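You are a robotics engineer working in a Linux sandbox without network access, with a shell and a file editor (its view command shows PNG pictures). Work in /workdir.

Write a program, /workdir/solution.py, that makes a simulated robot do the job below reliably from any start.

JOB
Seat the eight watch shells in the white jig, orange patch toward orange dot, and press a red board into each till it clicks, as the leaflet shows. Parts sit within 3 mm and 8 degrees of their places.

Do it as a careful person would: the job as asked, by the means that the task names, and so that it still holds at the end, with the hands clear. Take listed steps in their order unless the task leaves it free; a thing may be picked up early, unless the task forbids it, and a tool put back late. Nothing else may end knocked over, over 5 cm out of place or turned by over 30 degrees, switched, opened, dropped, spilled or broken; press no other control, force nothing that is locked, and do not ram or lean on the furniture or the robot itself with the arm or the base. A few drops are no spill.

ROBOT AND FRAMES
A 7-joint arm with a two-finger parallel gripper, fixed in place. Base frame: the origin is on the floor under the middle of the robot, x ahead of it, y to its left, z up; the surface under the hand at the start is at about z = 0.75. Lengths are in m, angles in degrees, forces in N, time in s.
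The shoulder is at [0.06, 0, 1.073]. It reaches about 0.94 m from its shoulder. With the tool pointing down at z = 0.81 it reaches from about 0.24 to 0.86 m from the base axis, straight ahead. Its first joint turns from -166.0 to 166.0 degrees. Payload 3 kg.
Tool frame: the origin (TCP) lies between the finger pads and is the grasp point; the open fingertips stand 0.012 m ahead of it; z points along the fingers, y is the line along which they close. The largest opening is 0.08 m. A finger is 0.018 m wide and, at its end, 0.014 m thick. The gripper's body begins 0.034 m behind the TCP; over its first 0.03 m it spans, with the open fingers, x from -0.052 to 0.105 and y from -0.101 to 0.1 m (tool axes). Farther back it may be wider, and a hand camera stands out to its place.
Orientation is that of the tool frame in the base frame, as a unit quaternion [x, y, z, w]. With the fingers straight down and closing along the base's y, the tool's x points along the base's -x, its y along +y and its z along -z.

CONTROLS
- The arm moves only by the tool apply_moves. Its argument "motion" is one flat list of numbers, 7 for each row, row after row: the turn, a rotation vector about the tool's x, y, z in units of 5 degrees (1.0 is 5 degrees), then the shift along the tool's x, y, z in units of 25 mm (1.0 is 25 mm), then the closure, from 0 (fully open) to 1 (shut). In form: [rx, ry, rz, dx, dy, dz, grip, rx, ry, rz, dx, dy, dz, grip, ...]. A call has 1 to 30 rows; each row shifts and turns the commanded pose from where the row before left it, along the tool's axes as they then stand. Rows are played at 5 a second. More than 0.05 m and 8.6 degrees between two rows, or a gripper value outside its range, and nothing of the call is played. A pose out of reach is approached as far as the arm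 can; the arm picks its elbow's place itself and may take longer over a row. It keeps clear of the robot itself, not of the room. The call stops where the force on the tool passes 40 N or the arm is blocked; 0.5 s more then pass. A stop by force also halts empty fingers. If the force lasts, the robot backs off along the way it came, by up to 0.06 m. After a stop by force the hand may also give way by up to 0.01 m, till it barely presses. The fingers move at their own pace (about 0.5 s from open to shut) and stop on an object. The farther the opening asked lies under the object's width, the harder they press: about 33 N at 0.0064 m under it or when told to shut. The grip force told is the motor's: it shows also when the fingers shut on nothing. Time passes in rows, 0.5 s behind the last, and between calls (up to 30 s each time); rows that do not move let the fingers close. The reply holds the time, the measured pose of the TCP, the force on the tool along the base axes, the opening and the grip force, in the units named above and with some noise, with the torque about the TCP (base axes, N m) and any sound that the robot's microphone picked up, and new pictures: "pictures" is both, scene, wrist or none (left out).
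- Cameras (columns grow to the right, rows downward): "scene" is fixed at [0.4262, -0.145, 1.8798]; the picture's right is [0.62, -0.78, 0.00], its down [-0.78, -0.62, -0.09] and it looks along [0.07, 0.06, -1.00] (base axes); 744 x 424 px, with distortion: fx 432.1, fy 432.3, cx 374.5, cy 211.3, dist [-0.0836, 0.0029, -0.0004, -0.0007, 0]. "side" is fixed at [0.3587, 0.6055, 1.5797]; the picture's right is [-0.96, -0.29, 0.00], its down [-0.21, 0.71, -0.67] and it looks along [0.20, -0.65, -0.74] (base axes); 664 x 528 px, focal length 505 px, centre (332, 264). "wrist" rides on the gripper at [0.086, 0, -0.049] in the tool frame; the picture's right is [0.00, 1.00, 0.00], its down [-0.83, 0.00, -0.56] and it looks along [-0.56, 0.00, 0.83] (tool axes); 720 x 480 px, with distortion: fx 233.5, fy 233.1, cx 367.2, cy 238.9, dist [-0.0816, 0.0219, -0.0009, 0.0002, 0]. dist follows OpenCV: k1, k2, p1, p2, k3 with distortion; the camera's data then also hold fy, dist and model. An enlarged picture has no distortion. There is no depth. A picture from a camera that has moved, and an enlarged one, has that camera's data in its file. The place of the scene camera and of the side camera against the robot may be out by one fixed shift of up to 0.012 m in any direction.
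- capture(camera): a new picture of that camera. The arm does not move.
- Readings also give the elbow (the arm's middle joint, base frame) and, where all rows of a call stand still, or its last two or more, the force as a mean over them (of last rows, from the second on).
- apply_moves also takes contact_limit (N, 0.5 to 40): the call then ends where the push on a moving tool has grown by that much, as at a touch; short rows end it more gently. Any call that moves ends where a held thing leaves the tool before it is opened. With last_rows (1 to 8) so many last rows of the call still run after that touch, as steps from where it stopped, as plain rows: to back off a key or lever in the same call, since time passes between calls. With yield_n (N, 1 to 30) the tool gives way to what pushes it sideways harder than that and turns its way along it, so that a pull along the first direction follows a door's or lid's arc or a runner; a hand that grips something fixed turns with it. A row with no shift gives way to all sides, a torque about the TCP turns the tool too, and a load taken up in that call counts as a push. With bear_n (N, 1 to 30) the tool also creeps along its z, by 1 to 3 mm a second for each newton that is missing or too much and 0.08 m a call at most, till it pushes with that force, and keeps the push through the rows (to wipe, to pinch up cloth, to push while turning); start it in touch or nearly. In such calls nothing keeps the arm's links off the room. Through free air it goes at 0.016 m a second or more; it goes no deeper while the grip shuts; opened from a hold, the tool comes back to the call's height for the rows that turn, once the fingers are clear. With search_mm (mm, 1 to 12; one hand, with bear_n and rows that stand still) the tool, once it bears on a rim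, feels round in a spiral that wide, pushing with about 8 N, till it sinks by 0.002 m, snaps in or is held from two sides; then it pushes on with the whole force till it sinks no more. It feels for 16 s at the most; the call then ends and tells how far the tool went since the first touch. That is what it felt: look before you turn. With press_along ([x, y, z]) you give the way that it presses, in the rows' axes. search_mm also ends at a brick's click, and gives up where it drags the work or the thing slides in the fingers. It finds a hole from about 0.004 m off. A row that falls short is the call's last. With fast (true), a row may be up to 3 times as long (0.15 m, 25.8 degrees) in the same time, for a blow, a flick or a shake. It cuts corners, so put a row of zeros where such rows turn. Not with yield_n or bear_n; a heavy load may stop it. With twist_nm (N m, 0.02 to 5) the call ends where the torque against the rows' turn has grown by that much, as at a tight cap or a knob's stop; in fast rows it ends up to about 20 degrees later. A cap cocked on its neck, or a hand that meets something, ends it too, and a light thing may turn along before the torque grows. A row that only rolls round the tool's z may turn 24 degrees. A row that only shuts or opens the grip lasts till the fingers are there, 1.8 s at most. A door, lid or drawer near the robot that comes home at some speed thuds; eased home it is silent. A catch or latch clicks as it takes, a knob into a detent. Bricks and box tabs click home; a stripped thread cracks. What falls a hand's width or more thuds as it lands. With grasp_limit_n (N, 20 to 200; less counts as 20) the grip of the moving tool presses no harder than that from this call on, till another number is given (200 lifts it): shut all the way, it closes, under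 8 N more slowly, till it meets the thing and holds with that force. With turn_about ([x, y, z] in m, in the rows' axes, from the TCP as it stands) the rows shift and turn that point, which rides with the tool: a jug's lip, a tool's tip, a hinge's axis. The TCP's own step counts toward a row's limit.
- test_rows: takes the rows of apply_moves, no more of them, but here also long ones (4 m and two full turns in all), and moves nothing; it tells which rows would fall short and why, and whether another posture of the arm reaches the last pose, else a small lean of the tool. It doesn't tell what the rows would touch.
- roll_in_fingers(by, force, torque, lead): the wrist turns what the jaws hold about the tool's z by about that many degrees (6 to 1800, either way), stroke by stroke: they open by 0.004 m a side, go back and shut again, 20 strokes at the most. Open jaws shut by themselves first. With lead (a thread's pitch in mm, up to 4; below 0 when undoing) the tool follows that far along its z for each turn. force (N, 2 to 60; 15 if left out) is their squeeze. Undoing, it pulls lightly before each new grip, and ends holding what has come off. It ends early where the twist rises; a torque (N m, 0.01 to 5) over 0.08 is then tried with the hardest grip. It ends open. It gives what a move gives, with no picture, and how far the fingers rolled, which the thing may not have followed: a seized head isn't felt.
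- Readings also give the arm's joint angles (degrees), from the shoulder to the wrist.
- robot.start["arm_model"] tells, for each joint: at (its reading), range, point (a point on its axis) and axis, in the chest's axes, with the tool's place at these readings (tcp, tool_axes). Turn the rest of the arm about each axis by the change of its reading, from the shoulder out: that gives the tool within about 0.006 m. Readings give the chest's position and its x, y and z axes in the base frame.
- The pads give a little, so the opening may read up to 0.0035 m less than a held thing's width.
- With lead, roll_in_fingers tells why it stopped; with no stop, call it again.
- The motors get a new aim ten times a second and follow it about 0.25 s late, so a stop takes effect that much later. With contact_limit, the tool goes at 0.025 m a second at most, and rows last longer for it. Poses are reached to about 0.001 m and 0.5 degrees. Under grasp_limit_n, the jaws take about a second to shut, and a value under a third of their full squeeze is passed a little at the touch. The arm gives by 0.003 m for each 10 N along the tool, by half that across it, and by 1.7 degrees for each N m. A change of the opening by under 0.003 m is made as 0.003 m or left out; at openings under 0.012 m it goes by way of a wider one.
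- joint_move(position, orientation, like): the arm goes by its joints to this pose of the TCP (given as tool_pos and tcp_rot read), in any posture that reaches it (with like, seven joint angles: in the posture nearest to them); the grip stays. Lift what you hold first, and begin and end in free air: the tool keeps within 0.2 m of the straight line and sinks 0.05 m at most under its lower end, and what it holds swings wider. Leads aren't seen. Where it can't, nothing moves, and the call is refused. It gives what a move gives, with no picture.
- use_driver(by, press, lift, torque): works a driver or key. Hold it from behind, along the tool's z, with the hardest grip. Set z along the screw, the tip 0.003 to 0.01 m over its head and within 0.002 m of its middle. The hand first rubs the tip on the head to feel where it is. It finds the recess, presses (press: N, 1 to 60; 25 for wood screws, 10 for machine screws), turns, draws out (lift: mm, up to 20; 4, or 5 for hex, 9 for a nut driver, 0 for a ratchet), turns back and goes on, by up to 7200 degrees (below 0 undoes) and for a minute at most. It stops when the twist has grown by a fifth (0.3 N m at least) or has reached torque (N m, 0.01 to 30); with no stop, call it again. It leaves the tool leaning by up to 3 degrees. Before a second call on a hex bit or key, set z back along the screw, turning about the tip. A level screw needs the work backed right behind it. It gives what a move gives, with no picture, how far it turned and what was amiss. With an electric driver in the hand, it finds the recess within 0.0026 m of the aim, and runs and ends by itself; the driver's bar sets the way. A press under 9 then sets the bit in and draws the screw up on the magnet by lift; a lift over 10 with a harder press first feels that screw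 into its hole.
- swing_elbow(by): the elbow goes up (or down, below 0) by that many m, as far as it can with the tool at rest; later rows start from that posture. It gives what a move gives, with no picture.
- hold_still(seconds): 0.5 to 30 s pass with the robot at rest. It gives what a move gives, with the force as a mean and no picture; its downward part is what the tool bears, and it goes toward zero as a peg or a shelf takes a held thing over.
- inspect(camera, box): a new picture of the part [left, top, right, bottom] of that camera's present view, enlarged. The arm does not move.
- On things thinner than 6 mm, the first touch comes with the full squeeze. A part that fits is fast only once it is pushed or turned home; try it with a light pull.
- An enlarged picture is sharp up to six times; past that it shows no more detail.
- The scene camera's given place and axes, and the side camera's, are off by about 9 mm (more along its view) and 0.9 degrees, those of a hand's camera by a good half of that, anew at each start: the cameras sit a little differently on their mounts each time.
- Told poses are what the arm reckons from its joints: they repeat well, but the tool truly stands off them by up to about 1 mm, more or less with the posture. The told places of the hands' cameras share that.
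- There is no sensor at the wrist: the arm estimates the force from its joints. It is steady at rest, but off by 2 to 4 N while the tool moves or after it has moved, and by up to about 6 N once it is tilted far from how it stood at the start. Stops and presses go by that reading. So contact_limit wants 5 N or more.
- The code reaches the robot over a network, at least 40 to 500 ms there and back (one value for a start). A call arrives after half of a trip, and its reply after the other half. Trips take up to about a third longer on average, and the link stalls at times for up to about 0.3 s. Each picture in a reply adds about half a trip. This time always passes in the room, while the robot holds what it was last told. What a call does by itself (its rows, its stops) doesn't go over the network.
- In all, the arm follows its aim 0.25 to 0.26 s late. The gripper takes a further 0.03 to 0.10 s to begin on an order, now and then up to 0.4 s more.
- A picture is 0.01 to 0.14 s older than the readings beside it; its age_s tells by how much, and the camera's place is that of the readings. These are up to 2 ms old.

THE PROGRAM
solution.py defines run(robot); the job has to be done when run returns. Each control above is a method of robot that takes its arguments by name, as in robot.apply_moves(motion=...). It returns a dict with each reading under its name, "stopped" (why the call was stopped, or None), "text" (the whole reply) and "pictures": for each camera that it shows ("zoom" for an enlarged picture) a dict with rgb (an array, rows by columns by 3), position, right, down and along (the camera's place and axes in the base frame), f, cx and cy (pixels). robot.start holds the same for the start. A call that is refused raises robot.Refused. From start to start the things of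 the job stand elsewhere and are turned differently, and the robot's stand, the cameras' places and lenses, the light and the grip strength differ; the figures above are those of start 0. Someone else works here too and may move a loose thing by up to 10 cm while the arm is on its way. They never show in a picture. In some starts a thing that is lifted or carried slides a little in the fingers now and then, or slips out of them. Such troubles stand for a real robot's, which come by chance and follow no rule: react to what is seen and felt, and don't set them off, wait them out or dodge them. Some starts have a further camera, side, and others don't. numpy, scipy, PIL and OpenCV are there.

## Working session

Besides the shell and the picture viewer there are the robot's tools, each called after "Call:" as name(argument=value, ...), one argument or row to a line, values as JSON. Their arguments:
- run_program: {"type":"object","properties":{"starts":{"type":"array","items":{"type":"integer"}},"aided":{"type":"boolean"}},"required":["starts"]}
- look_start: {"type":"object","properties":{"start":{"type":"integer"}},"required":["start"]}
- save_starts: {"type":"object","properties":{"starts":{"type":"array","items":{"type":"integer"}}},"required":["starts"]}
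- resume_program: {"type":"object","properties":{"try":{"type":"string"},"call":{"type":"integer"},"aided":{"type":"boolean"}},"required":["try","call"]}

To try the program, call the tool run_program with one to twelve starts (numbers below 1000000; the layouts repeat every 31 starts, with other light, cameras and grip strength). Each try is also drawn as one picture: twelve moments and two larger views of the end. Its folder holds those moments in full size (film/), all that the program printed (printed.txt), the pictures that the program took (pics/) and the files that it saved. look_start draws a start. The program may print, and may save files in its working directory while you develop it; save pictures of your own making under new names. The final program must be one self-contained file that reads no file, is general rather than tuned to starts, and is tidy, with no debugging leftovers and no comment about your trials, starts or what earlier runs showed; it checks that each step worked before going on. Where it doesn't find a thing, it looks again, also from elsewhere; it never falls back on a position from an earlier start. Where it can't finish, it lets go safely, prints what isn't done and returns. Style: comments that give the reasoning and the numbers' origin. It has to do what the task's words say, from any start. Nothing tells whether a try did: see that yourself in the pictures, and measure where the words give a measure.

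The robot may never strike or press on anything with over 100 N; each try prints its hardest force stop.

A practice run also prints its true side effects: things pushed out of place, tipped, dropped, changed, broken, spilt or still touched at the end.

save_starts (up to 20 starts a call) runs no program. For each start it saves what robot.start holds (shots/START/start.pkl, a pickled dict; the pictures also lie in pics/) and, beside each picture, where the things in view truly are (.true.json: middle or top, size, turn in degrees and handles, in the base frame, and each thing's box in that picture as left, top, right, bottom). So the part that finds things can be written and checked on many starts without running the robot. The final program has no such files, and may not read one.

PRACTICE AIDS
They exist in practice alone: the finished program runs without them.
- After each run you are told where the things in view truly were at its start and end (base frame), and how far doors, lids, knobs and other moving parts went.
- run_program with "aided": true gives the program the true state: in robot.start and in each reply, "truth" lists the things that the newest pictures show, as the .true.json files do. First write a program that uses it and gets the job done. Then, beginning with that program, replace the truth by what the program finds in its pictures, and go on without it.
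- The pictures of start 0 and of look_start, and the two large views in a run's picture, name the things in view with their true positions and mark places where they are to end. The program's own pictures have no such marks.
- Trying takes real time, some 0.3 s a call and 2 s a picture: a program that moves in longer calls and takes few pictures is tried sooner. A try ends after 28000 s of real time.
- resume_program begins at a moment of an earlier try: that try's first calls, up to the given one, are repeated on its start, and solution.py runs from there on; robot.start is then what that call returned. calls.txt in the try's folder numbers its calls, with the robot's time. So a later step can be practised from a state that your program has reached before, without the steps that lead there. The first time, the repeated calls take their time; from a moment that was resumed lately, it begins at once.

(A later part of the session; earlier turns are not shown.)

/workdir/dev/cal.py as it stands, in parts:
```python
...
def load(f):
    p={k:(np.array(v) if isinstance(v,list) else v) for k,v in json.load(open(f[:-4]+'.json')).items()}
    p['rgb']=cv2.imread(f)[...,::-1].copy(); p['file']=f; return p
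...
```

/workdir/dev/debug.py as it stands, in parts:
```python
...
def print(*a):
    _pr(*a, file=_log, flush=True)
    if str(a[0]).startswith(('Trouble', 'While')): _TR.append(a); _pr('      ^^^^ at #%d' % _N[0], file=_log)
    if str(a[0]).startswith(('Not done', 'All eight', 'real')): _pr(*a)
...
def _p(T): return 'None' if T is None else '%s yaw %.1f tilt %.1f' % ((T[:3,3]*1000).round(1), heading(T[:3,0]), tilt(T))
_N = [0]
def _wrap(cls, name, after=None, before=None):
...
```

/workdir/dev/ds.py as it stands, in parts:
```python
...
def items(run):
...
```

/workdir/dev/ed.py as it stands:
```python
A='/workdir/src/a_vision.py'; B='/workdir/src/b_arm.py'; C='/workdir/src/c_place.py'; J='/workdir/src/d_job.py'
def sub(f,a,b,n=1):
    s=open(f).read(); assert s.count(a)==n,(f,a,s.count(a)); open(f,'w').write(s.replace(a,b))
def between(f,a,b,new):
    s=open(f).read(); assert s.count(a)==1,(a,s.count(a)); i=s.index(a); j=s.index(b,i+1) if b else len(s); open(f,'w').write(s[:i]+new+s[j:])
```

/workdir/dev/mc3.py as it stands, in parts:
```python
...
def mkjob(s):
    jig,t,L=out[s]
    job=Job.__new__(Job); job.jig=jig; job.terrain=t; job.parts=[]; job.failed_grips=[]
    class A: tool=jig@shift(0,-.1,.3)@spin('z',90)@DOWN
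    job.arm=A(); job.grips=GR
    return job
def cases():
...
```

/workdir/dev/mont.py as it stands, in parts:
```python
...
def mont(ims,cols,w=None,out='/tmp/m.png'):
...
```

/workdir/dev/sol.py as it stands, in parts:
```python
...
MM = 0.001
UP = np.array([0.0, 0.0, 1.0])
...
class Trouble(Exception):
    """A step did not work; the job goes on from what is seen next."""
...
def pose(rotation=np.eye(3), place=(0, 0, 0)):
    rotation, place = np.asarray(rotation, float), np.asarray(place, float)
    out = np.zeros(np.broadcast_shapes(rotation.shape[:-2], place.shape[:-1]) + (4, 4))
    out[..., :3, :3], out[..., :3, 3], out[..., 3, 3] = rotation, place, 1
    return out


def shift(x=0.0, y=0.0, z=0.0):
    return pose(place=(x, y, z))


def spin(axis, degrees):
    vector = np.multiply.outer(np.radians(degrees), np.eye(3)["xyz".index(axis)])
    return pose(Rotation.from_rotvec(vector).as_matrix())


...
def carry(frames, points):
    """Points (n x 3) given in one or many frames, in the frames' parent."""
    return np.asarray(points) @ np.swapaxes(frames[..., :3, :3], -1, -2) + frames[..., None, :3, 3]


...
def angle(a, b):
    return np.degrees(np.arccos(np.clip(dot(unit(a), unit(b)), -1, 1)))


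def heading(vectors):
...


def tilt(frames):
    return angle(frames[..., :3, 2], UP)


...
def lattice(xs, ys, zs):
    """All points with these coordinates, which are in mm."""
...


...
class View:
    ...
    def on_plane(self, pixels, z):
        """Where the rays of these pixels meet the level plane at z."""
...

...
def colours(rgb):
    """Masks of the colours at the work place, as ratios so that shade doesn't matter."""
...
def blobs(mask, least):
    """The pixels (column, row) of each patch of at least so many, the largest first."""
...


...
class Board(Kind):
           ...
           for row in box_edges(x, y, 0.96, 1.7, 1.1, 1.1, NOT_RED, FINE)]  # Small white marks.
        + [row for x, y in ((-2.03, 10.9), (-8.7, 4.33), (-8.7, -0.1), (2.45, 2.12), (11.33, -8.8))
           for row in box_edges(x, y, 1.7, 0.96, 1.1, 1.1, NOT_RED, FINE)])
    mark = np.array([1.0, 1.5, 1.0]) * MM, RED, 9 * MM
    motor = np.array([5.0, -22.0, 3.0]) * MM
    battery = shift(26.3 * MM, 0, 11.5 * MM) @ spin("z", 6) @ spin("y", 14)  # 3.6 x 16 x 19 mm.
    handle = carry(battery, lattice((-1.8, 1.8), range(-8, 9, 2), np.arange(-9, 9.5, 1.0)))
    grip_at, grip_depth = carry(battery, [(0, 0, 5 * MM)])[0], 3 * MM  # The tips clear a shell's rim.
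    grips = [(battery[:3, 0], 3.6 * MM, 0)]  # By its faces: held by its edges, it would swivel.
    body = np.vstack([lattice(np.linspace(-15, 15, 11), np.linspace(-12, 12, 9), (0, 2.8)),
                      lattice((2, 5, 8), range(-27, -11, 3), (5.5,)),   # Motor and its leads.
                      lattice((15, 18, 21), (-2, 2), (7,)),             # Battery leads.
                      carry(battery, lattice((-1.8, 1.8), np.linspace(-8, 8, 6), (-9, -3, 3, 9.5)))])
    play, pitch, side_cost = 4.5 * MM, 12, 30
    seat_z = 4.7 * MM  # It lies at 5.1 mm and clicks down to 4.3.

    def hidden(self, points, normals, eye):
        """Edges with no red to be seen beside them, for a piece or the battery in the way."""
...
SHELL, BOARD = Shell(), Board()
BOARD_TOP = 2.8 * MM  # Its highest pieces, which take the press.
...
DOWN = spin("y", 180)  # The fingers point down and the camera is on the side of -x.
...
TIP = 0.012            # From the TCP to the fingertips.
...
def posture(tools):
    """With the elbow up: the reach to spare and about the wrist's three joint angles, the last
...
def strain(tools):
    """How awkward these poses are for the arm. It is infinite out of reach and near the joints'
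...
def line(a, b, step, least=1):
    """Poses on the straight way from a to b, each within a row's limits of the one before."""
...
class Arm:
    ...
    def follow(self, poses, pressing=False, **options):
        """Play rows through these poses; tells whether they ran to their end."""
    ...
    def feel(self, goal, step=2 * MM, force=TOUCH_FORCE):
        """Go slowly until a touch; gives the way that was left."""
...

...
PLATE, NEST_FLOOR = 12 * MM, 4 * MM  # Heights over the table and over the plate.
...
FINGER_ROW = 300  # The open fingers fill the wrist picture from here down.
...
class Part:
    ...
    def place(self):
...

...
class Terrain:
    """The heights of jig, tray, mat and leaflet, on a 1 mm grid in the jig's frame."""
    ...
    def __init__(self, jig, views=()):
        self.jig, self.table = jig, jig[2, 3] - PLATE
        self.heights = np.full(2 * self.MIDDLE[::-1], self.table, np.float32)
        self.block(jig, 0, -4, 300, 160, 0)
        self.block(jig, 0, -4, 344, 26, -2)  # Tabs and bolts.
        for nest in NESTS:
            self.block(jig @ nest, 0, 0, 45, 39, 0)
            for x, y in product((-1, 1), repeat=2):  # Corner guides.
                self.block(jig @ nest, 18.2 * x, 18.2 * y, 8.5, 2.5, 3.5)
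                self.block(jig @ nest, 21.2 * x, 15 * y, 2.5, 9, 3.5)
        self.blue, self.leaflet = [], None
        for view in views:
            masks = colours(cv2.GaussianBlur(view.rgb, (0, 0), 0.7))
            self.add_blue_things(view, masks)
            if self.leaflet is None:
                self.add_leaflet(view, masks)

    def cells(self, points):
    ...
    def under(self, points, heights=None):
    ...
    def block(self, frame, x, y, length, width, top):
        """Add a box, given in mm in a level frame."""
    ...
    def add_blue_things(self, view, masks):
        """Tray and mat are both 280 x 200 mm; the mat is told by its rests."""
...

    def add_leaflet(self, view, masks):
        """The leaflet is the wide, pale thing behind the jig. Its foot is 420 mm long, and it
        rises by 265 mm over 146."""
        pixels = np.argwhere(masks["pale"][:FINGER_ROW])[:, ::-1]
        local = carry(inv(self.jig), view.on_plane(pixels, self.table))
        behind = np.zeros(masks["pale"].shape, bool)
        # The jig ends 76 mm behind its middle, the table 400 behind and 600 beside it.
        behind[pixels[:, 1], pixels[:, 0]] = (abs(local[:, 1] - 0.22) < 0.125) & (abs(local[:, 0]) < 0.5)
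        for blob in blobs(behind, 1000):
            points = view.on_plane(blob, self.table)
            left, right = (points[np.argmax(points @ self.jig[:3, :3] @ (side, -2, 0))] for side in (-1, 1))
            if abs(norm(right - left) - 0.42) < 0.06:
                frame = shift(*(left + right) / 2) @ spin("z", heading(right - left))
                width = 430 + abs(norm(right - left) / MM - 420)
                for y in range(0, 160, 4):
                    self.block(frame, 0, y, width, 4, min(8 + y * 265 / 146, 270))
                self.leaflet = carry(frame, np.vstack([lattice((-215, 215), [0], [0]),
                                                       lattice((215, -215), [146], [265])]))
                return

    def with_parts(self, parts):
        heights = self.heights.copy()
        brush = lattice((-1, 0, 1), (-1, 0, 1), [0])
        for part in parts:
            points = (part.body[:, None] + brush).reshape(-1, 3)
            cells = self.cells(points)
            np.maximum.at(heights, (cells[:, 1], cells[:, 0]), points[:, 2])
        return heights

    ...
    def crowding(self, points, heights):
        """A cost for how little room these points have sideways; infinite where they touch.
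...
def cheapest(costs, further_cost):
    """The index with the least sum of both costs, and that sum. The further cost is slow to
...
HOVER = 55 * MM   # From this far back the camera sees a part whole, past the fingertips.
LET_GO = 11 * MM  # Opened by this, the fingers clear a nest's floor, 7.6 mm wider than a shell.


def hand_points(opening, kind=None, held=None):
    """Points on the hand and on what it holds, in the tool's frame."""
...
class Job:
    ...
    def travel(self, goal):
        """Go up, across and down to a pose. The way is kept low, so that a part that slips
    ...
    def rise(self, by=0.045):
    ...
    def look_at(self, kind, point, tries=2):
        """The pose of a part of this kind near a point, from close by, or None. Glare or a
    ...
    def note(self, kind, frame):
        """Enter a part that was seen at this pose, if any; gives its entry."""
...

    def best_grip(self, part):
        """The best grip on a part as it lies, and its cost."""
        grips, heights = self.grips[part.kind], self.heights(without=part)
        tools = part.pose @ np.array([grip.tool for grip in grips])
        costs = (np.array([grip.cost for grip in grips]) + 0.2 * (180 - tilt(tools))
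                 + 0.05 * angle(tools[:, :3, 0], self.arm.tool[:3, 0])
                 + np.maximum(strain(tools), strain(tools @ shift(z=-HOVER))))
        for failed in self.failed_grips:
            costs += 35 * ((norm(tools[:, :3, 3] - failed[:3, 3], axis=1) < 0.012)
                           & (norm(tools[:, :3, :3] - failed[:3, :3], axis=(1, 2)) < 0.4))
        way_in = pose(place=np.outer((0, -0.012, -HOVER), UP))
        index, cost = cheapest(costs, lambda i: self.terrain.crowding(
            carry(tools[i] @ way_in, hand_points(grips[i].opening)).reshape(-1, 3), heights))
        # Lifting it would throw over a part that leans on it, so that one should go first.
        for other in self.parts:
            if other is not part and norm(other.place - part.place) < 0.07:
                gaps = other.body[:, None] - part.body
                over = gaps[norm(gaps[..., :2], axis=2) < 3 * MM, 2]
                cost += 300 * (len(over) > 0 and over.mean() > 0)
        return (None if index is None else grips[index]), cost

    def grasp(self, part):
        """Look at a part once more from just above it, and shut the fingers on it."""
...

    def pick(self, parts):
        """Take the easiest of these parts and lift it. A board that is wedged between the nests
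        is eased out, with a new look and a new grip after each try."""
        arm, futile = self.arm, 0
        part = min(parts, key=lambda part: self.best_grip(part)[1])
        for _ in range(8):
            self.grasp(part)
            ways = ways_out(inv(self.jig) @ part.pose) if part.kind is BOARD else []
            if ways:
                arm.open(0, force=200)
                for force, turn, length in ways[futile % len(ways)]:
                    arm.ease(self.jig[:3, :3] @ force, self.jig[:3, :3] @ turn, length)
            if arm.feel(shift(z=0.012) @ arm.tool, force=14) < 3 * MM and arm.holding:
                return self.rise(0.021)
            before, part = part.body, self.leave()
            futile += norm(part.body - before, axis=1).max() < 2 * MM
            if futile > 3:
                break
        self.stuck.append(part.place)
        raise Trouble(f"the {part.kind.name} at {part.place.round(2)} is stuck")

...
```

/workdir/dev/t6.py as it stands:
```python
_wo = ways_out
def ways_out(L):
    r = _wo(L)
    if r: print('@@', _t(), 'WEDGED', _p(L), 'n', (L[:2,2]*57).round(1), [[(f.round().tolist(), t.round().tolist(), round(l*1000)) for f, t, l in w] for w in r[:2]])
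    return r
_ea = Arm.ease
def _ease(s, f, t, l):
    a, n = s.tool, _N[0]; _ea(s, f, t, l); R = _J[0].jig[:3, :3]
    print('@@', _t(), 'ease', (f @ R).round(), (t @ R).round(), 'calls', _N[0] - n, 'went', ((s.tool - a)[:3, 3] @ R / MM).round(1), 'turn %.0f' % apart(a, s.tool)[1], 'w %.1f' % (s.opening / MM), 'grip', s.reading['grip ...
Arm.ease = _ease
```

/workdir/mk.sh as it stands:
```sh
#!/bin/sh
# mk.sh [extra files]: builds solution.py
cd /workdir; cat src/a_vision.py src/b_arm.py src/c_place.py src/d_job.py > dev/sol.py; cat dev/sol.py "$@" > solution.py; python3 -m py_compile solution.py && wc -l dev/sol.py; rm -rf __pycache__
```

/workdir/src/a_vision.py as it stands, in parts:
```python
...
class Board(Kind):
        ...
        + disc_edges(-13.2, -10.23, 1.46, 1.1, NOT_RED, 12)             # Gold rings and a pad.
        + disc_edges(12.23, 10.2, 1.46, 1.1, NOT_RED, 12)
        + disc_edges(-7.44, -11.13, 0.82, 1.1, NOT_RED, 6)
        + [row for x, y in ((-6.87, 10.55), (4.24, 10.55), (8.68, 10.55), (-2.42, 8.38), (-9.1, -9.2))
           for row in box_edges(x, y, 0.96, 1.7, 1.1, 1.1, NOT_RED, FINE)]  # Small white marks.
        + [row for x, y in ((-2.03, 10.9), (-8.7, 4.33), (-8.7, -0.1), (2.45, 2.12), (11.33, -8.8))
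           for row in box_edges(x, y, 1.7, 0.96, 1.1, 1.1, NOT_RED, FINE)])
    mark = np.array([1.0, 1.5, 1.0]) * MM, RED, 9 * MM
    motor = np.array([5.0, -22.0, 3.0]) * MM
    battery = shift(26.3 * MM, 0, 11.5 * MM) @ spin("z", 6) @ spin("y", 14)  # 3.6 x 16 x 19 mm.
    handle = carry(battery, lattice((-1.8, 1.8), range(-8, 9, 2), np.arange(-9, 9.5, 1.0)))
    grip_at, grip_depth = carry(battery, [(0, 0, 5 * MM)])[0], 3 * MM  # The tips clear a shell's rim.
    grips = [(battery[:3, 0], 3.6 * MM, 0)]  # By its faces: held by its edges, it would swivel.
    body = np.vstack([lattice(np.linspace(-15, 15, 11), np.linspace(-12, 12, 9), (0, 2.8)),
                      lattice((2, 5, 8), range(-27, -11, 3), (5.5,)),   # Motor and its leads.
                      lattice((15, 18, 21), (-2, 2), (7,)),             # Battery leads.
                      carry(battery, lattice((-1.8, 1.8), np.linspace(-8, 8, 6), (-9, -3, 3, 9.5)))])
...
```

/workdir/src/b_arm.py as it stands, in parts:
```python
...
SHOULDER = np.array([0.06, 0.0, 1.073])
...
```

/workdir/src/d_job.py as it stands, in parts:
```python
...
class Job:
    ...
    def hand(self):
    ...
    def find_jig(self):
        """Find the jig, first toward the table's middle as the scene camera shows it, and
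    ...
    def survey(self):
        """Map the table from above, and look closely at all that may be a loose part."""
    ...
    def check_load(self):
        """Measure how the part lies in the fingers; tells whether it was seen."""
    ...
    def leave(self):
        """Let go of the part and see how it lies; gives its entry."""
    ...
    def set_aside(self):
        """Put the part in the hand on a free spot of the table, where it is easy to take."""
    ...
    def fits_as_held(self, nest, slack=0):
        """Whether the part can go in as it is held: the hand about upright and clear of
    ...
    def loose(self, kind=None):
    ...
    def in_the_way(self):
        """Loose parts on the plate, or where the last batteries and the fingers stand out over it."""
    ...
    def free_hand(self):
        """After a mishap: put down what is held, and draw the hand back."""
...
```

```bash
cd /workdir && cp -r src src_033 && cd dev && cat > e1.py <<'E'
from ed import *
sub(A,"""    grips = [(battery[:3, 0], 3.6 * MM, 0)]  # By its faces: held by its edges, it would swivel.
""","""    # Held by its edges the battery swivels at a touch, so that grip only serves to fetch it.
    grips = [(battery[:3, 0], 3.6 * MM, 0), (battery[:3, 1], 16 * MM, 80)]
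""")
sub(C,"""        self.blue, self.leaflet = [], None
        for view in views:
            masks = colours(cv2.GaussianBlur(view.rgb, (0, 0), 0.7))
            self.add_blue_things(view, masks)
            if self.leaflet is None:
                self.add_leaflet(view, masks)
""","""        self.blue, self.leaflet, feet = [], None, []
        for view in views:
            masks = colours(cv2.GaussianBlur(view.rgb, (0, 0), 0.7))
            self.add_blue_things(view, masks)
            feet += self.pale_feet(view, masks)
        if feet:
            self.add_leaflet(feet)
""")
between(C,"    def add_leaflet(self, view, masks):","    def with_parts",'''    def pale_feet(self, view, masks):
        """The front corners of each wide, pale thing behind the jig."""
        pixels = np.argwhere(masks["pale"][:FINGER_ROW])[:, ::-1]
        local = carry(inv(self.jig), view.on_plane(pixels, self.table))
        behind = np.zeros(masks["pale"].shape, bool)
        # The jig ends 76 mm behind its middle, the table 400 behind and 600 beside it.
        behind[pixels[:, 1], pixels[:, 0]] = (abs(local[:, 1] - 0.22) < 0.125) & (abs(local[:, 0]) < 0.5)
        things = [view.on_plane(blob, self.table) for blob in blobs(behind, 1000)]
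        return [[points[np.argmax(points @ self.jig[:3, :3] @ (side, -2, 0))] for side in (-1, 1)]
                for points in things]

    def add_leaflet(self, feet):
        """The leaflet's foot is 420 mm long, and it rises by 265 mm over 146. A battery beside it
        can make it seem longer, so the foot that is nearest that length is taken."""
        errors = [abs(norm(right - left) / MM - 420) for left, right in feet]
        if min(errors) < 60:
            left, right = feet[np.argmin(errors)]
            frame = shift(*(left + right) / 2) @ spin("z", heading(right - left))
            for y in range(0, 160, 4):
                self.block(frame, 0, y, 430 + min(errors), 4, min(8 + y * 265 / 146, 270))
            self.leaflet = carry(frame, np.vstack([lattice((-215, 215), [0], [0]),
                                                   lattice((215, -215), [146], [265])]))

''')
sub(J,'''    def pick(self, parts):
''','''    def slide(self, board):
        """Draw a board along under the shut fingertips, to where it is easier to take, if there
        is such a place; gives its entry. An edge of the tips is enough for that, so the hand
        may lean any way, and reaches 4 cm farther than with any grip."""
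        arm, terrain = self.arm, self.terrain
        spot = carry(board.pose, [(-3 * MM, 2 * MM, BOARD_TOP)])[0]  # Clear of all leads.
        tools = np.concatenate([shift(*spot) @ spin("z", np.arange(0, 360, 10)) @ DOWN @ spin("y", pitch)
                                @ shift(9 * MM, 0, -TIP) for pitch in range(12, 49, 6)])
        points, heights = hand_points(0), self.heights()
        index, _ = cheapest(strain(shift(z=-SLIDE_PRESS) @ tools) + self.failures_near(tools),
                            lambda i: terrain.crowding(carry(tools[i], points), heights))
        if index is None:
            return board
        tool, heights = tools[index], self.heights(without=board)
        moving = np.vstack([board.body, carry(tool, points)])
        spots = carry(self.jig, lattice(range(-480, 481, 15), range(-270, 301, 15), [0]))
        # It may come down from the mat, but not from the jig.
        spots = spots[abs(terrain.under(spots) - terrain.under(board.place[None])) < 5 * MM]
        moves = (spots - board.place) * (1, 1, 0)
        moves = np.vstack([0 * UP, moves[norm(moves, axis=1) < 0.2]])

        def further_cost(i):
            way = (np.linspace(0, moves[i], 21)[1:, None] + moving).reshape(-1, 3)
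            if i and np.any(terrain.under(way, heights) > way[:, 2] + 1.5 * MM):
                return np.inf
            return self.best_grip(board, moves[i])[1]

        index, _ = cheapest(300 * norm(moves, axis=1) + strain(pose(place=moves) @ tool), further_cost)
        if not index:
            return board
        move = shift(*moves[index])
        self.failed_grips.append(tool)  # It only counts if the board stays here.
        arm.open(0)
        self.travel(shift(z=0.03) @ tool)
        if arm.feel(shift(z=MM) @ tool) > 3 * MM:
            raise Trouble("the hand touched something on its way to the board")
        pressed = shift(z=-SLIDE_PRESS) @ tool
        arm.follow(line(arm.aim, pressed, MM) + line(pressed, move @ pressed, 4 * MM), pressing=True)
        self.rise(0.03)
        self.parts.remove(board)
        board = self.note(BOARD, self.look_at(BOARD, board.place + moves[index]))
        if board is None:
            raise Trouble("the board didn't slide along")
        return board

    def pick(self, parts):
''')
sub(J,'''        for _ in range(8):
            self.grasp(part)
''','''        if part.kind is BOARD and self.best_grip(part)[1] > AWKWARD:
            part = self.slide(part)
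        for _ in range(8):
            self.grasp(part)
''')
between(J,"    def best_grip(self, part):","        way_in =",'''    def failures_near(self, tools):
        """A cost for how often about these tool poses have been tried in vain."""
        return 35 * sum((norm(tools[:, :3, 3] - failed[:3, 3], axis=1) < 0.012)
                        & (norm(tools[:, :3, :3] - failed[:3, :3], axis=(1, 2)) < 0.4)
                        for failed in self.failed_grips)

    def best_grip(self, part, move=(0, 0, 0)):
        """The best grip on a part as it lies, or as it would after a move, and its cost."""
        grips, heights = self.grips[part.kind], self.heights(without=part)
        tools = shift(*move) @ part.pose @ np.array([grip.tool for grip in grips])
        costs = (np.array([grip.cost for grip in grips]) + 0.2 * (180 - tilt(tools))
                 + 0.05 * angle(tools[:, :3, 0], self.arm.tool[:3, 0]) + self.failures_near(tools)
                 + np.maximum(strain(tools), strain(tools @ shift(z=-HOVER))))
''')
sub(J,'''LET_GO = 11 * MM  # Opened by this, the fingers clear a nest's floor, 7.6 mm wider than a shell.
''','''LET_GO = 11 * MM  # Opened by this, the fingers clear a nest's floor, 7.6 mm wider than a shell.
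AWKWARD = 160     # The cost of a grip that is rolled, twisted and at the end of the reach at once.
SLIDE_PRESS = 2.5 * MM  # Under BOARD_TOP: about 3 N on the bare board, 11 on its highest pieces.
''')
E
python3 e1.py && cd .. && ./mk.sh && cd dev && cat > mc5.py <<'E'
from mc3 import *
class Done(Exception): pass
class FA:
    def open(s,*a): raise Done
res={};t0=time.time()
import sol
_ch=sol.cheapest; last=[None]
for s,c,f in cases():
    job=mkjob(s); b=Part(BOARD,f); job.parts=[b]
    g,cost=job.best_grip(b); tag='e' if g and g.width>0.01 else ' '
    txt='%3.0f%s   '%(cost,tag)
    if cost>AWKWARD:
        fa=FA(); fa.tool=job.arm.tool; job.arm=fa
        t1=time.time()
        try: job.slide(b); txt='%3.0f%s!  '%(cost,tag)
        except Done:
            L=sys.exc_info()[2].tb_next.tb_frame.f_locals; mv=L['moves'][L['index']]
            g,cost=job.best_grip(b,mv); txt='%3.0f%s%3.0f'%(cost,'E' if g.width>0.01 else 'S',norm(mv)*1000)
        if time.time()-t1>8: print('slow',s,c,time.time()-t1)
    res.setdefault((s,c),[]).append((cost,txt))
tot=0
for k,v in res.items():
    tot+=np.mean([not np.isfinite(x[0]) for x in v])
    l=[x[1] for x in v if x[1][3:].strip()]
    if l: print(k[0],np.array(k[1]),'r %.2f'%norm(k[1]),'|'.join(l))
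print('expected infeasible boards in 16 layouts',tot,time.time()-t0)
E
timeout 560 python3 mc5.py
```

```text
1537 dev/sol.py
slow 7 (np.float64(0.83), np.float64(-0.12)) 9.191409826278687
slow 7 (np.float64(0.76), np.float64(0.07)) 21.350001573562622
slow 7 (np.float64(0.76), np.float64(0.07)) 21.793747186660767
0 [ 0.66 -0.53] r 0.85 122e   |122e   
0 [ 0.71 -0.46] r 0.85 119e   
0 [ 0.74 -0.09] r 0.75  84e   | 84e   | 84e   
0 [ 0.75 -0.27] r 0.80  84e   | 84e   
1 [ 0.84 -0.28] r 0.89 119S 35| 69S 44|159e   |127E 29|127E 20|141S 24
1 [ 0.75 -0.06] r 0.75 105e   |123e   | 83e   
2 [ 0.81 -0.42] r 0.91  52S 84| 68S 83|  9S183|  6S194| 20S145| 22S129
3 [0.6  0.55] r 0.81 139e   |104e   |104e   
3 [0.91 0.21] r 0.93  17S186| 63S131| 22S132|170 !  |inf !  |  9S181| 10S188
3 [0.79 0.3 ] r 0.85 120e   |122e   
4 [ 0.72 -0.08] r 0.72  83e   
5 [ 0.7 -0.1] r 0.71 inf !  |inf !  |337e!  
5 [ 0.84 -0.44] r 0.95  78S 55| 75S 23|168e!  |inf !  |inf !  |inf !  |227E 58|inf !  |142E 64|170E 78
5 [ 0.75 -0.23] r 0.78  85e   | 84e   
6 [ 0.72 -0.02] r 0.72  83e   
6 [ 0.77 -0.42] r 0.88 141e   |135e   
7 [ 0.82 -0.21] r 0.85 122e   
7 [ 0.83 -0.12] r 0.84  73S 74| 99E 42|159e   | 12S110|143e   
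7 [0.76 0.07] r 0.76 141e   | 10S136| 12S155|104e   
7 [ 0.74 -0.08] r 0.74  84e   
7 [0.72 0.18] r 0.74  83e   | 83e   
8 [ 0.89 -0.27] r 0.93 157S 97|129S 80| 45S 90| 28S 87|222e!  |inf !  |inf !  |inf !  |inf !  |162E 81|150E 69|182E 66
8 [ 0.78 -0.04] r 0.78  86e   |123e   | 85e   
9 [0.73 0.01] r 0.73  84e   | 86e   | 83e   
9 [ 0.82 -0.18] r 0.84 102e   
9 [0.72 0.2 ] r 0.75  83e   | 86e   | 83e   
10 [0.72 0.13] r 0.73  84e   | 83e   
10 [0.71 0.2 ] r 0.74 inf !  |201 !  | 86e   | 83e   
10 [ 0.84 -0.21] r 0.87 126e   |124e   
11 [ 0.72 -0.46] r 0.85 122e   
11 [ 0.85 -0.33] r 0.91 153S 93| 72S 88| 27S 71| 18S 48| 95S 61|147E 43|158E 30|150E 45
12 [ 0.74 -0.5 ] r 0.89 152e   |145e   |154e   
12 [ 0.85 -0.32] r 0.91 219E 28|212E 29|100S 86| 35S 41| 41S 46| 63S 59|101S 43|158S 39|177S 37|189E 71|236E 33
12 [ 0.83 -0.39] r 0.92 201E  5|137S 38|111S 19| 41S 31|132S 19| 91S 58|198E 13|174E 17|186E  6|207E  5
13 [0.77 0.1 ] r 0.78  84e   | 84e   
13 [ 0.88 -0.18] r 0.90  51S 98| 28S 95| 14S 69| 56S 87| 71S 84| 67S 84
14 [ 0.7  -0.08] r 0.70 266 !  |inf !  |inf !  
15 [ 0.78 -0.36] r 0.86 126e   |125e   
15 [ 0.84 -0.16] r 0.86 113S 87| 56S158| 15S122| 15S122| 12S 48|139S 17
expected infeasible boards in 16 layouts 0.7777777777777777 237.50239753723145
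```

```bash
cd /workdir/dev && cat > e2.py <<'E'
from ed import *
sub(A,"16 * MM, 80)","16 * MM, 100)")
sub(J,'''        spot = carry(board.pose, [(-3 * MM, 2 * MM, BOARD_TOP)])[0]  # Clear of all leads.
        tools = np.concatenate([shift(*spot) @ spin("z", np.arange(0, 360, 10)) @ DOWN @ spin("y", pitch)
                                @ shift(9 * MM, 0, -TIP) for pitch in range(12, 49, 6)])
''','''        touches = carry(board.pose, lattice((-10, -2, 7), (-7, 0, 7), [BOARD_TOP / MM]))
        tools = np.concatenate([shift(*touch) @ spin("z", np.arange(0, 360, 10)) @ DOWN @ spin("y", pitch)
                                for touch in touches for pitch in range(12, 49, 6)]) @ shift(9 * MM, 0, -TIP)
''')
sub(J,'''            return self.best_grip(board, moves[i])[1]
''','''            return self.best_grip(board, moves[i])[1] + 30 * (i > 0)
''')
E
python3 e2.py && cd .. && ./mk.sh && cd dev && timeout 560 python3 mc5.py | grep -E "S|!|expected"
```

```text
1537 dev/sol.py
1 [ 0.84 -0.28] r 0.89 119S 35| 69S 44| 26S 57|142S 42|147E 20|141S 24
2 [ 0.81 -0.42] r 0.91  66S 69| 96S 40|  9S183|  6S194|  9S160| 69S 84
3 [0.91 0.21] r 0.93  17S186|  8S184| 24S118|170 !  |inf !  |  9S181| 10S188
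5 [ 0.7 -0.1] r 0.71 inf !  |inf !  |357e!  
5 [ 0.84 -0.44] r 0.95 138S 33| 75S 23|188e!  |inf !  |inf !  |inf !  |inf !  |inf !  |165E 88|190E 78
7 [ 0.83 -0.12] r 0.84  73S 74| 18S145| 13S112| 12S110| 20S 33
7 [0.76 0.07] r 0.76  15S148| 10S136| 12S155|124e   
8 [ 0.89 -0.27] r 0.93 157S 97|129S 80| 45S 90| 28S 87|242e!  |inf !  |inf !  |107S 61|114S 60|182E 81|170E 69|202E 66
10 [0.71 0.2 ] r 0.74 inf !  |201 !  |103e   
11 [ 0.85 -0.33] r 0.91 162S 59| 72S 88| 27S 71| 18S 48| 95S 61|124S 59|178E 30|170E 45
12 [ 0.74 -0.5 ] r 0.89   9S180|  8S178|  8S161
12 [ 0.85 -0.32] r 0.91 204E 28|197E 29|100S 86| 35S 41| 41S 46| 73S 61| 92S 58|158S 39|177S 37|209E 71|237E 71
12 [ 0.83 -0.39] r 0.92 246e!  |137S 38| 96S 34| 41S 31| 81S 61| 91S 58|155S 62|194E 17|206E  6|256e!  
13 [ 0.88 -0.18] r 0.90  51S 98| 28S 95| 14S 69| 13S150| 68S 81| 67S 79
14 [ 0.7  -0.08] r 0.70 266 !  |inf !  |inf !  
15 [ 0.84 -0.16] r 0.86 113S 87| 77S113|147E 32| 30S107| 12S 48|139S 17
expected infeasible boards in 16 layouts 0.7222222222222223 295.16755509376526
```

```bash
cd /workdir/dev && cat > mc6.py <<'E'
from mc3 import *
import sol
class Done(Exception): pass
class FA:
    def open(s,*a): raise Done
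_ch=sol.cheapest
log=[]
def ch(costs,f):
    r=_ch(costs,f)
    fr=sys._getframe(1)
    if fr.f_code.co_name=='slide': log.append((len(costs),int(np.isfinite(costs).sum()),r[0],round(float(r[1]),1),dict(fr.f_locals)))
    return r
sol.cheapest=ch
ims=[]
for s,c,f in cases():
    if s not in (3,5,8,10,14): continue
    job=mkjob(s); b=Part(BOARD,f); job.parts=[b]
    g,cost=job.best_grip(b)
    if np.isfinite(cost): continue
    fa=FA(); fa.tool=job.arm.tool; job.arm=fa; log.clear()
    try: job.slide(b)
    except Done: continue
    L=log[-1][4]
    print(s,np.array(c),round(heading(f[:3,0])),'z',round(f[2,3],4),[l[:4] for l in log], (L['tool'][:3,2].round(2),np.round(posture(L['tool']),3)) if 'tool' in L else '')
    h=job.heights(); cc=job.terrain.cells(f[None,:3,3])[0]
    ims.append(cv2.cvtColor(np.uint8(np.clip((h - job.terrain.table) * 9000 + 30, 0, 255))[cc[1]-150:cc[1]+100,cc[0]-150:cc[0]+100][::-1],cv2.COLOR_GRAY2BGR))
mont(ims,5)
E
timeout 560 python3 mc6.py
```

```text
3 [0.91 0.21] -41 z 0.7542 [(2268, 108, np.int64(1424), 89.6), (353, 69, None, inf)] (array([ 0.55,  0.2 , -0.81]), array([   0.003,    6.153,   22.099, -145.63 ]))
5 [ 0.7 -0.1] 159 z 0.7499 [(2268, 1806, np.int64(745), 0.0), (307, 287, None, inf)] (array([ 0.25,  0.7 , -0.67]), array([ 0.114, 38.44 , 41.662, 90.164]))
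5 [ 0.7 -0.1] 176 z 0.7499 [(2268, 1799, np.int64(1021), 0.0), (302, 300, None, inf)] (array([ 0.13, -0.16, -0.98]), array([  0.159,  15.65 ,  22.464, -77.564]))
5 [ 0.84 -0.44] -135 z 0.7499 [(2268, 0, None, inf)] 
5 [ 0.84 -0.44] -113 z 0.7499 [(2268, 0, None, inf)] 
5 [ 0.84 -0.44] -92 z 0.7499 [(2268, 7, np.int64(229), 87.7), (256, 170, None, inf)] (array([ 0.48, -0.57, -0.67]), array([  0.005,  40.804,  10.691, -76.011]))
5 [ 0.84 -0.44] -69 z 0.7499 [(2268, 23, np.int64(193), 38.2), (260, 210, None, inf)] (array([ 0.43, -0.51, -0.74]), array([  0.004,  33.811,  18.42 , -81.809]))
5 [ 0.84 -0.44] -58 z 0.7499 [(2268, 28, np.int64(158), 33.6), (262, 188, None, inf)] (array([ 0.45, -0.38, -0.81]), array([   0.005,   14.47 ,   21.778, -109.905]))
8 [ 0.89 -0.27] -127 z 0.7503 [(2268, 49, None, inf)] 
8 [ 0.89 -0.27] -109 z 0.7503 [(2268, 55, None, inf)] 
10 [0.71 0.2 ] 171 z 0.7502 [(2268, 1730, np.int64(1020), 0.0), (216, 212, None, inf)] (array([ 0.1 , -0.18, -0.98]), array([  0.124,  14.302,  34.859, -42.042]))
14 [ 0.7  -0.08] 179 z 0.7499 [(2268, 1787, np.int64(1402), 0.0), (254, 118, None, inf)] (array([-0.47,  0.17, -0.87]), array([ 0.032,  0.379, 85.102, 53.157]))
14 [ 0.7  -0.08] -175 z 0.7499 [(2268, 1785, np.int64(1021), 0.0), (251, 251, None, inf)] (array([ 0.13, -0.16, -0.98]), array([  0.159,  15.984,  22.764, -75.376]))
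```

View /tmp/m.png

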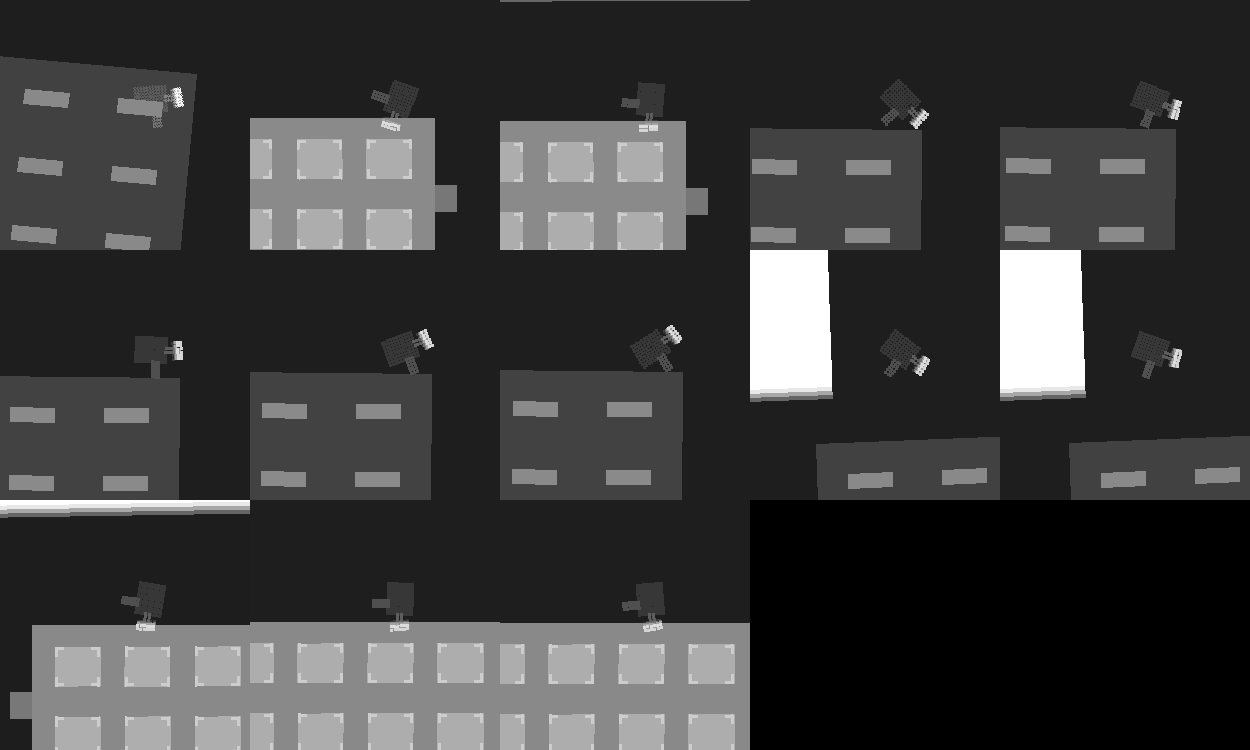

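```bash
cd /workdir/dev && cat > e3.py <<'E'
from ed import *
sub(J,'''        touches = carry(board.pose, lattice((-10, -2, 7), (-7, 0, 7), [BOARD_TOP / MM]))
''','''        touches = carry(board.pose, [*lattice((-10, -2, 7), (-7, 0, 7), [BOARD_TOP / MM]), BOARD.motor])
''')
sub(A,"motor = np.array([5.0, -22.0, 3.0]) * MM","motor = np.array([5.0, -22.0, 4.5]) * MM")
E
python3 e3.py; cat > t10.py <<'E'
# far boards: place, push outward, pick
_sg = Terrain.sightings
Terrain.sightings = lambda s, v: [(k, p) for k, p in _sg(s, v) if k is BOARD]
_wrap(Job, 'slide', lambda r, s, b: '@@ SLID %s -> %s' % (_p(b.pose), _p(r.pose)))
def _gr(r, s, part):
    L = inv(part.pose) @ s.arm.tool
    return '@@ GRASP w %.1f z %s x %s spare %s' % (s.arm.opening*1000, L[:3,2].round(2), L[:3,0].round(2), np.round(posture(s.arm.tool),3))
_wrap(Job, 'grasp', _gr)
def _put(job, frame):
    for _ in range(3):
        tool = frame @ inv(job.load.pose)
        if np.isfinite(strain(tool)) and np.isfinite(job.terrain.crowding(carry(tool, job.hand()) + 4*MM*UP, job.heights())): break
        raise Trouble('cannot put')
    job.travel(shift(z=0.03) @ tool); job.check_load()
    job.arm.move(shift(z=0.012) @ frame @ inv(job.load.pose)); job.arm.feel(frame @ inv(job.load.pose), MM)
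    return job.leave()
def _push(job, board, move):
    arm = job.arm
    touches = carry(board.pose, [*lattice((-10, -2, 7), (-7, 0, 7), [BOARD_TOP / MM]), BOARD.motor])
    tools = np.concatenate([shift(*touch) @ spin("z", np.arange(0, 360, 10)) @ DOWN @ spin("y", pitch) for touch in touches for pitch in range(12, 49, 6)]) @ shift(9 * MM, 0, -TIP)
    points, heights = hand_points(0), job.heights(); M = shift(*move)
    i, c = cheapest(strain(tools) + strain(shift(z=-SLIDE_PRESS) @ M @ tools), lambda i: job.terrain.crowding(np.vstack([carry(tools[i], points), carry(M @ tools[i], points)]), heights))
    if i is None: raise Trouble('cannot push')
    tool = tools[i]; arm.open(0); job.travel(shift(z=.03) @ tool); arm.feel(shift(z=MM) @ tool)
    pressed = shift(z=-SLIDE_PRESS) @ tool; f0 = np.array(arm.reading['ft_force'])
    arm.follow(line(arm.aim, pressed, MM) + [pressed], pressing=True); f1 = np.array(arm.reading['ft_force']) - f0
    arm.follow(line(pressed, M @ pressed, 4*MM), pressing=True); f2 = np.array(arm.reading['ft_force']) - f0
    job.rise(.03); job.parts.remove(board)
    b = job.note(BOARD, job.look_at(BOARD, board.place + move))
    print('@@ PUSH touch', (carry(inv(board.pose) @ tool, [(-9*MM,0,TIP)])[0]/MM).round(), 'tilt %.0f' % (180-tilt(tool)), 'F', f1.round(1), f2.round(1), 'move', (np.array(move)/MM).round(), 'err', None if b is None else _p(inv(M @ board.pose) @ b.pose))
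    if b is None: raise Trouble('lost')
    return b
def _run(robot):
    job = Job(robot); job.find_jig(); job.survey()
    rng = np.random.default_rng(int(abs(job.arm.correction[0,3])*1e7))
    near = carry(job.jig, [(.33, .15, -PLATE)])[0]
    b = min([p for p in job.loose(BOARD) if p not in job.in_the_way()], key=lambda p: norm(p.place - near))
    for k in range(12):
        try:
            job.pick([b]); job.check_load()
            if not job.fits_as_held(0):
                b = job.set_aside(); job.pick([b]); job.check_load()
            for _ in range(3000):
                goal = carry(job.jig, [(rng.uniform(.26,.45), rng.uniform(.2,.26), -PLATE)])[0]; yaw = rng.uniform(-180,180)
                G = shift(*goal) @ spin('z', yaw); F = shift(*near) @ spin('z', yaw)
                if norm((goal-SHOULDER)[:2]) > .89 or not np.isfinite(strain(F @ inv(job.load.pose))): continue
                if not np.isfinite(job.terrain.crowding(carry(F @ inv(job.load.pose), job.hand()) + 4*MM*UP, job.heights())): continue
                c = job.best_grip(Part(BOARD, G))[1]
                if c > 110: break
            print('@@ ======= trial', k, _p(G), 'cost', c, '#', _N[0])
            b = _put(job, F)
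            b = _push(job, b, (goal - b.place) * (1,1,0))
            print('@@ cost now', job.best_grip(b)[1])
        except (Trouble, robot.Refused) as t:
            print('Trouble @@', t); job.free_hand(); job.survey()
            b = min([p for p in job.loose(BOARD) if p not in job.in_the_way()], key=lambda p: norm(p.place - near - (.04,0,0)))
E
cd .. && ./mk.sh dev/debug.py dev/t6.py dev/t10.py
```

```text
1537 dev/sol.py
```

Call:
run_program(
  starts=[4,35],
  aided=true,
)

```text
start 4: the program ran to its end; ended at 1232 s after 513 calls; force stops 0; side effects: none; picture: runs/034_start4/film.png
truly, at the start (base frame, m): bare watch shell middle [0.449, 0.336, 0.759], turned -70.0 degrees; bare watch shell middle [0.465, 0.264, 0.759], turned -77.0 degrees; bare watch shell middle [0.504, 0.348, 0.759], turned 92.0 degrees; bare watch shell middle [0.52, 0.276, 0.759], turned -80.0 degrees; bare watch shell middle [0.559, 0.36, 0.759], turned -88.0 degrees; bare watch shell middle [0.575, 0.288, 0.759], turned 106.0 degrees; bare watch shell middle [0.613, 0.373, 0.759], turned -79.0 degrees; bare watch shell middle [0.629, 0.3, 0.759], turned -68.0 degrees; red watch board middle [0.422, -0.235, 0.762], turned -67.0 degrees; red watch board middle [0.451, -0.448, 0.765], turned 81.0 degrees; red watch board middle [0.41, -0.314, 0.767], turned -132.0 degrees; red watch board middle [0.533, -0.069, 0.773], turned -54.0 degrees; red watch board middle [0.581, -0.468, 0.761], turned -12.0 degrees; red watch board middle [0.529, -0.335, 0.767], turned 19.0 degrees; red watch board middle [0.719, -0.079, 0.761], turned -38.0 degrees; red watch board middle [0.632, -0.191, 0.761], turned 95.0 degrees
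truly, at the end (base frame, m): bare watch shell middle [0.449, 0.336, 0.759], turned -70.0 degrees; bare watch shell middle [0.465, 0.264, 0.759], turned -77.0 degrees; bare watch shell middle [0.504, 0.348, 0.759], turned 92.0 degrees; bare watch shell middle [0.52, 0.276, 0.759], turned -80.0 degrees; bare watch shell middle [0.559, 0.36, 0.759], turned -88.0 degrees; bare watch shell middle [0.575, 0.288, 0.759], turned 106.0 degrees; bare watch shell middle [0.613, 0.373, 0.759], turned -79.0 degrees; bare watch shell middle [0.629, 0.3, 0.759], turned -68.0 degrees; red watch board middle [0.422, -0.235, 0.762], turned -67.0 degrees; red watch board middle [0.451, -0.448, 0.765], turned 81.0 degrees; red watch board middle [0.41, -0.314, 0.767], turned -132.0 degrees; red watch board middle [0.533, -0.069, 0.773], turned -54.0 degrees; red watch board middle [0.581, -0.468, 0.761], turned -12.0 degrees; red watch board middle [0.529, -0.335, 0.767], turned 19.0 degrees; red watch board middle [0.719, -0.079, 0.761], turned -38.0 degrees; red watch board middle [0.81, -0.297, 0.761], turned 53.0 degrees
real 779 cpu 69 troubles 3

start 35: the program ran to its end; ended at 1441 s after 607 calls; force stops 1, the hardest at 40 N; side effects: none; picture: runs/034_start35/film.png
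truly, at the start (base frame, m): bare watch shell middle [0.449, 0.336, 0.759], turned -70.0 degrees; bare watch shell middle [0.465, 0.264, 0.759], turned -77.0 degrees; bare watch shell middle [0.504, 0.348, 0.759], turned 92.0 degrees; bare watch shell middle [0.52, 0.276, 0.759], turned -80.0 degrees; bare watch shell middle [0.559, 0.36, 0.759], turned -88.0 degrees; bare watch shell middle [0.575, 0.288, 0.759], turned 106.0 degrees; bare watch shell middle [0.613, 0.373, 0.759], turned -79.0 degrees; bare watch shell middle [0.629, 0.3, 0.759], turned -68.0 degrees; red watch board middle [0.422, -0.235, 0.762], turned -67.0 degrees; red watch board middle [0.451, -0.448, 0.765], turned 81.0 degrees; red watch board middle [0.41, -0.314, 0.767], turned -132.0 degrees; red watch board middle [0.533, -0.069, 0.773], turned -54.0 degrees; red watch board middle [0.581, -0.468, 0.761], turned -12.0 degrees; red watch board middle [0.529, -0.335, 0.767], turned 19.0 degrees; red watch board middle [0.719, -0.079, 0.761], turned -38.0 degrees; red watch board middle [0.632, -0.191, 0.761], turned 95.0 degrees
truly, at the end (base frame, m): bare watch shell middle [0.449, 0.336, 0.759], turned -70.0 degrees; bare watch shell middle [0.465, 0.264, 0.759], turned -77.0 degrees; bare watch shell middle [0.504, 0.348, 0.759], turned 92.0 degrees; bare watch shell middle [0.52, 0.276, 0.759], turned -80.0 degrees; bare watch shell middle [0.559, 0.36, 0.759], turned -88.0 degrees; bare watch shell middle [0.575, 0.288, 0.759], turned 106.0 degrees; bare watch shell middle [0.613, 0.373, 0.759], turned -79.0 degrees; bare watch shell middle [0.629, 0.3, 0.759], turned -68.0 degrees; red watch board middle [0.422, -0.235, 0.762], turned -67.0 degrees; red watch board middle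 [0.451, -0.448, 0.765], turned 81.0 degrees; red watch board middle [0.41, -0.314, 0.767], turned -132.0 degrees; red watch board middle [0.533, -0.069, 0.773], turned -54.0 degrees; red watch board middle [0.581, -0.468, 0.761], turned -12.0 degrees; red watch board middle [0.529, -0.335, 0.767], turned 19.0 degrees; red watch board middle [0.719, -0.079, 0.761], turned -38.0 degrees; red watch board middle [0.846, -0.343, 0.761], turned 71.0 degrees
real 930 cpu 128 troubles 8
```

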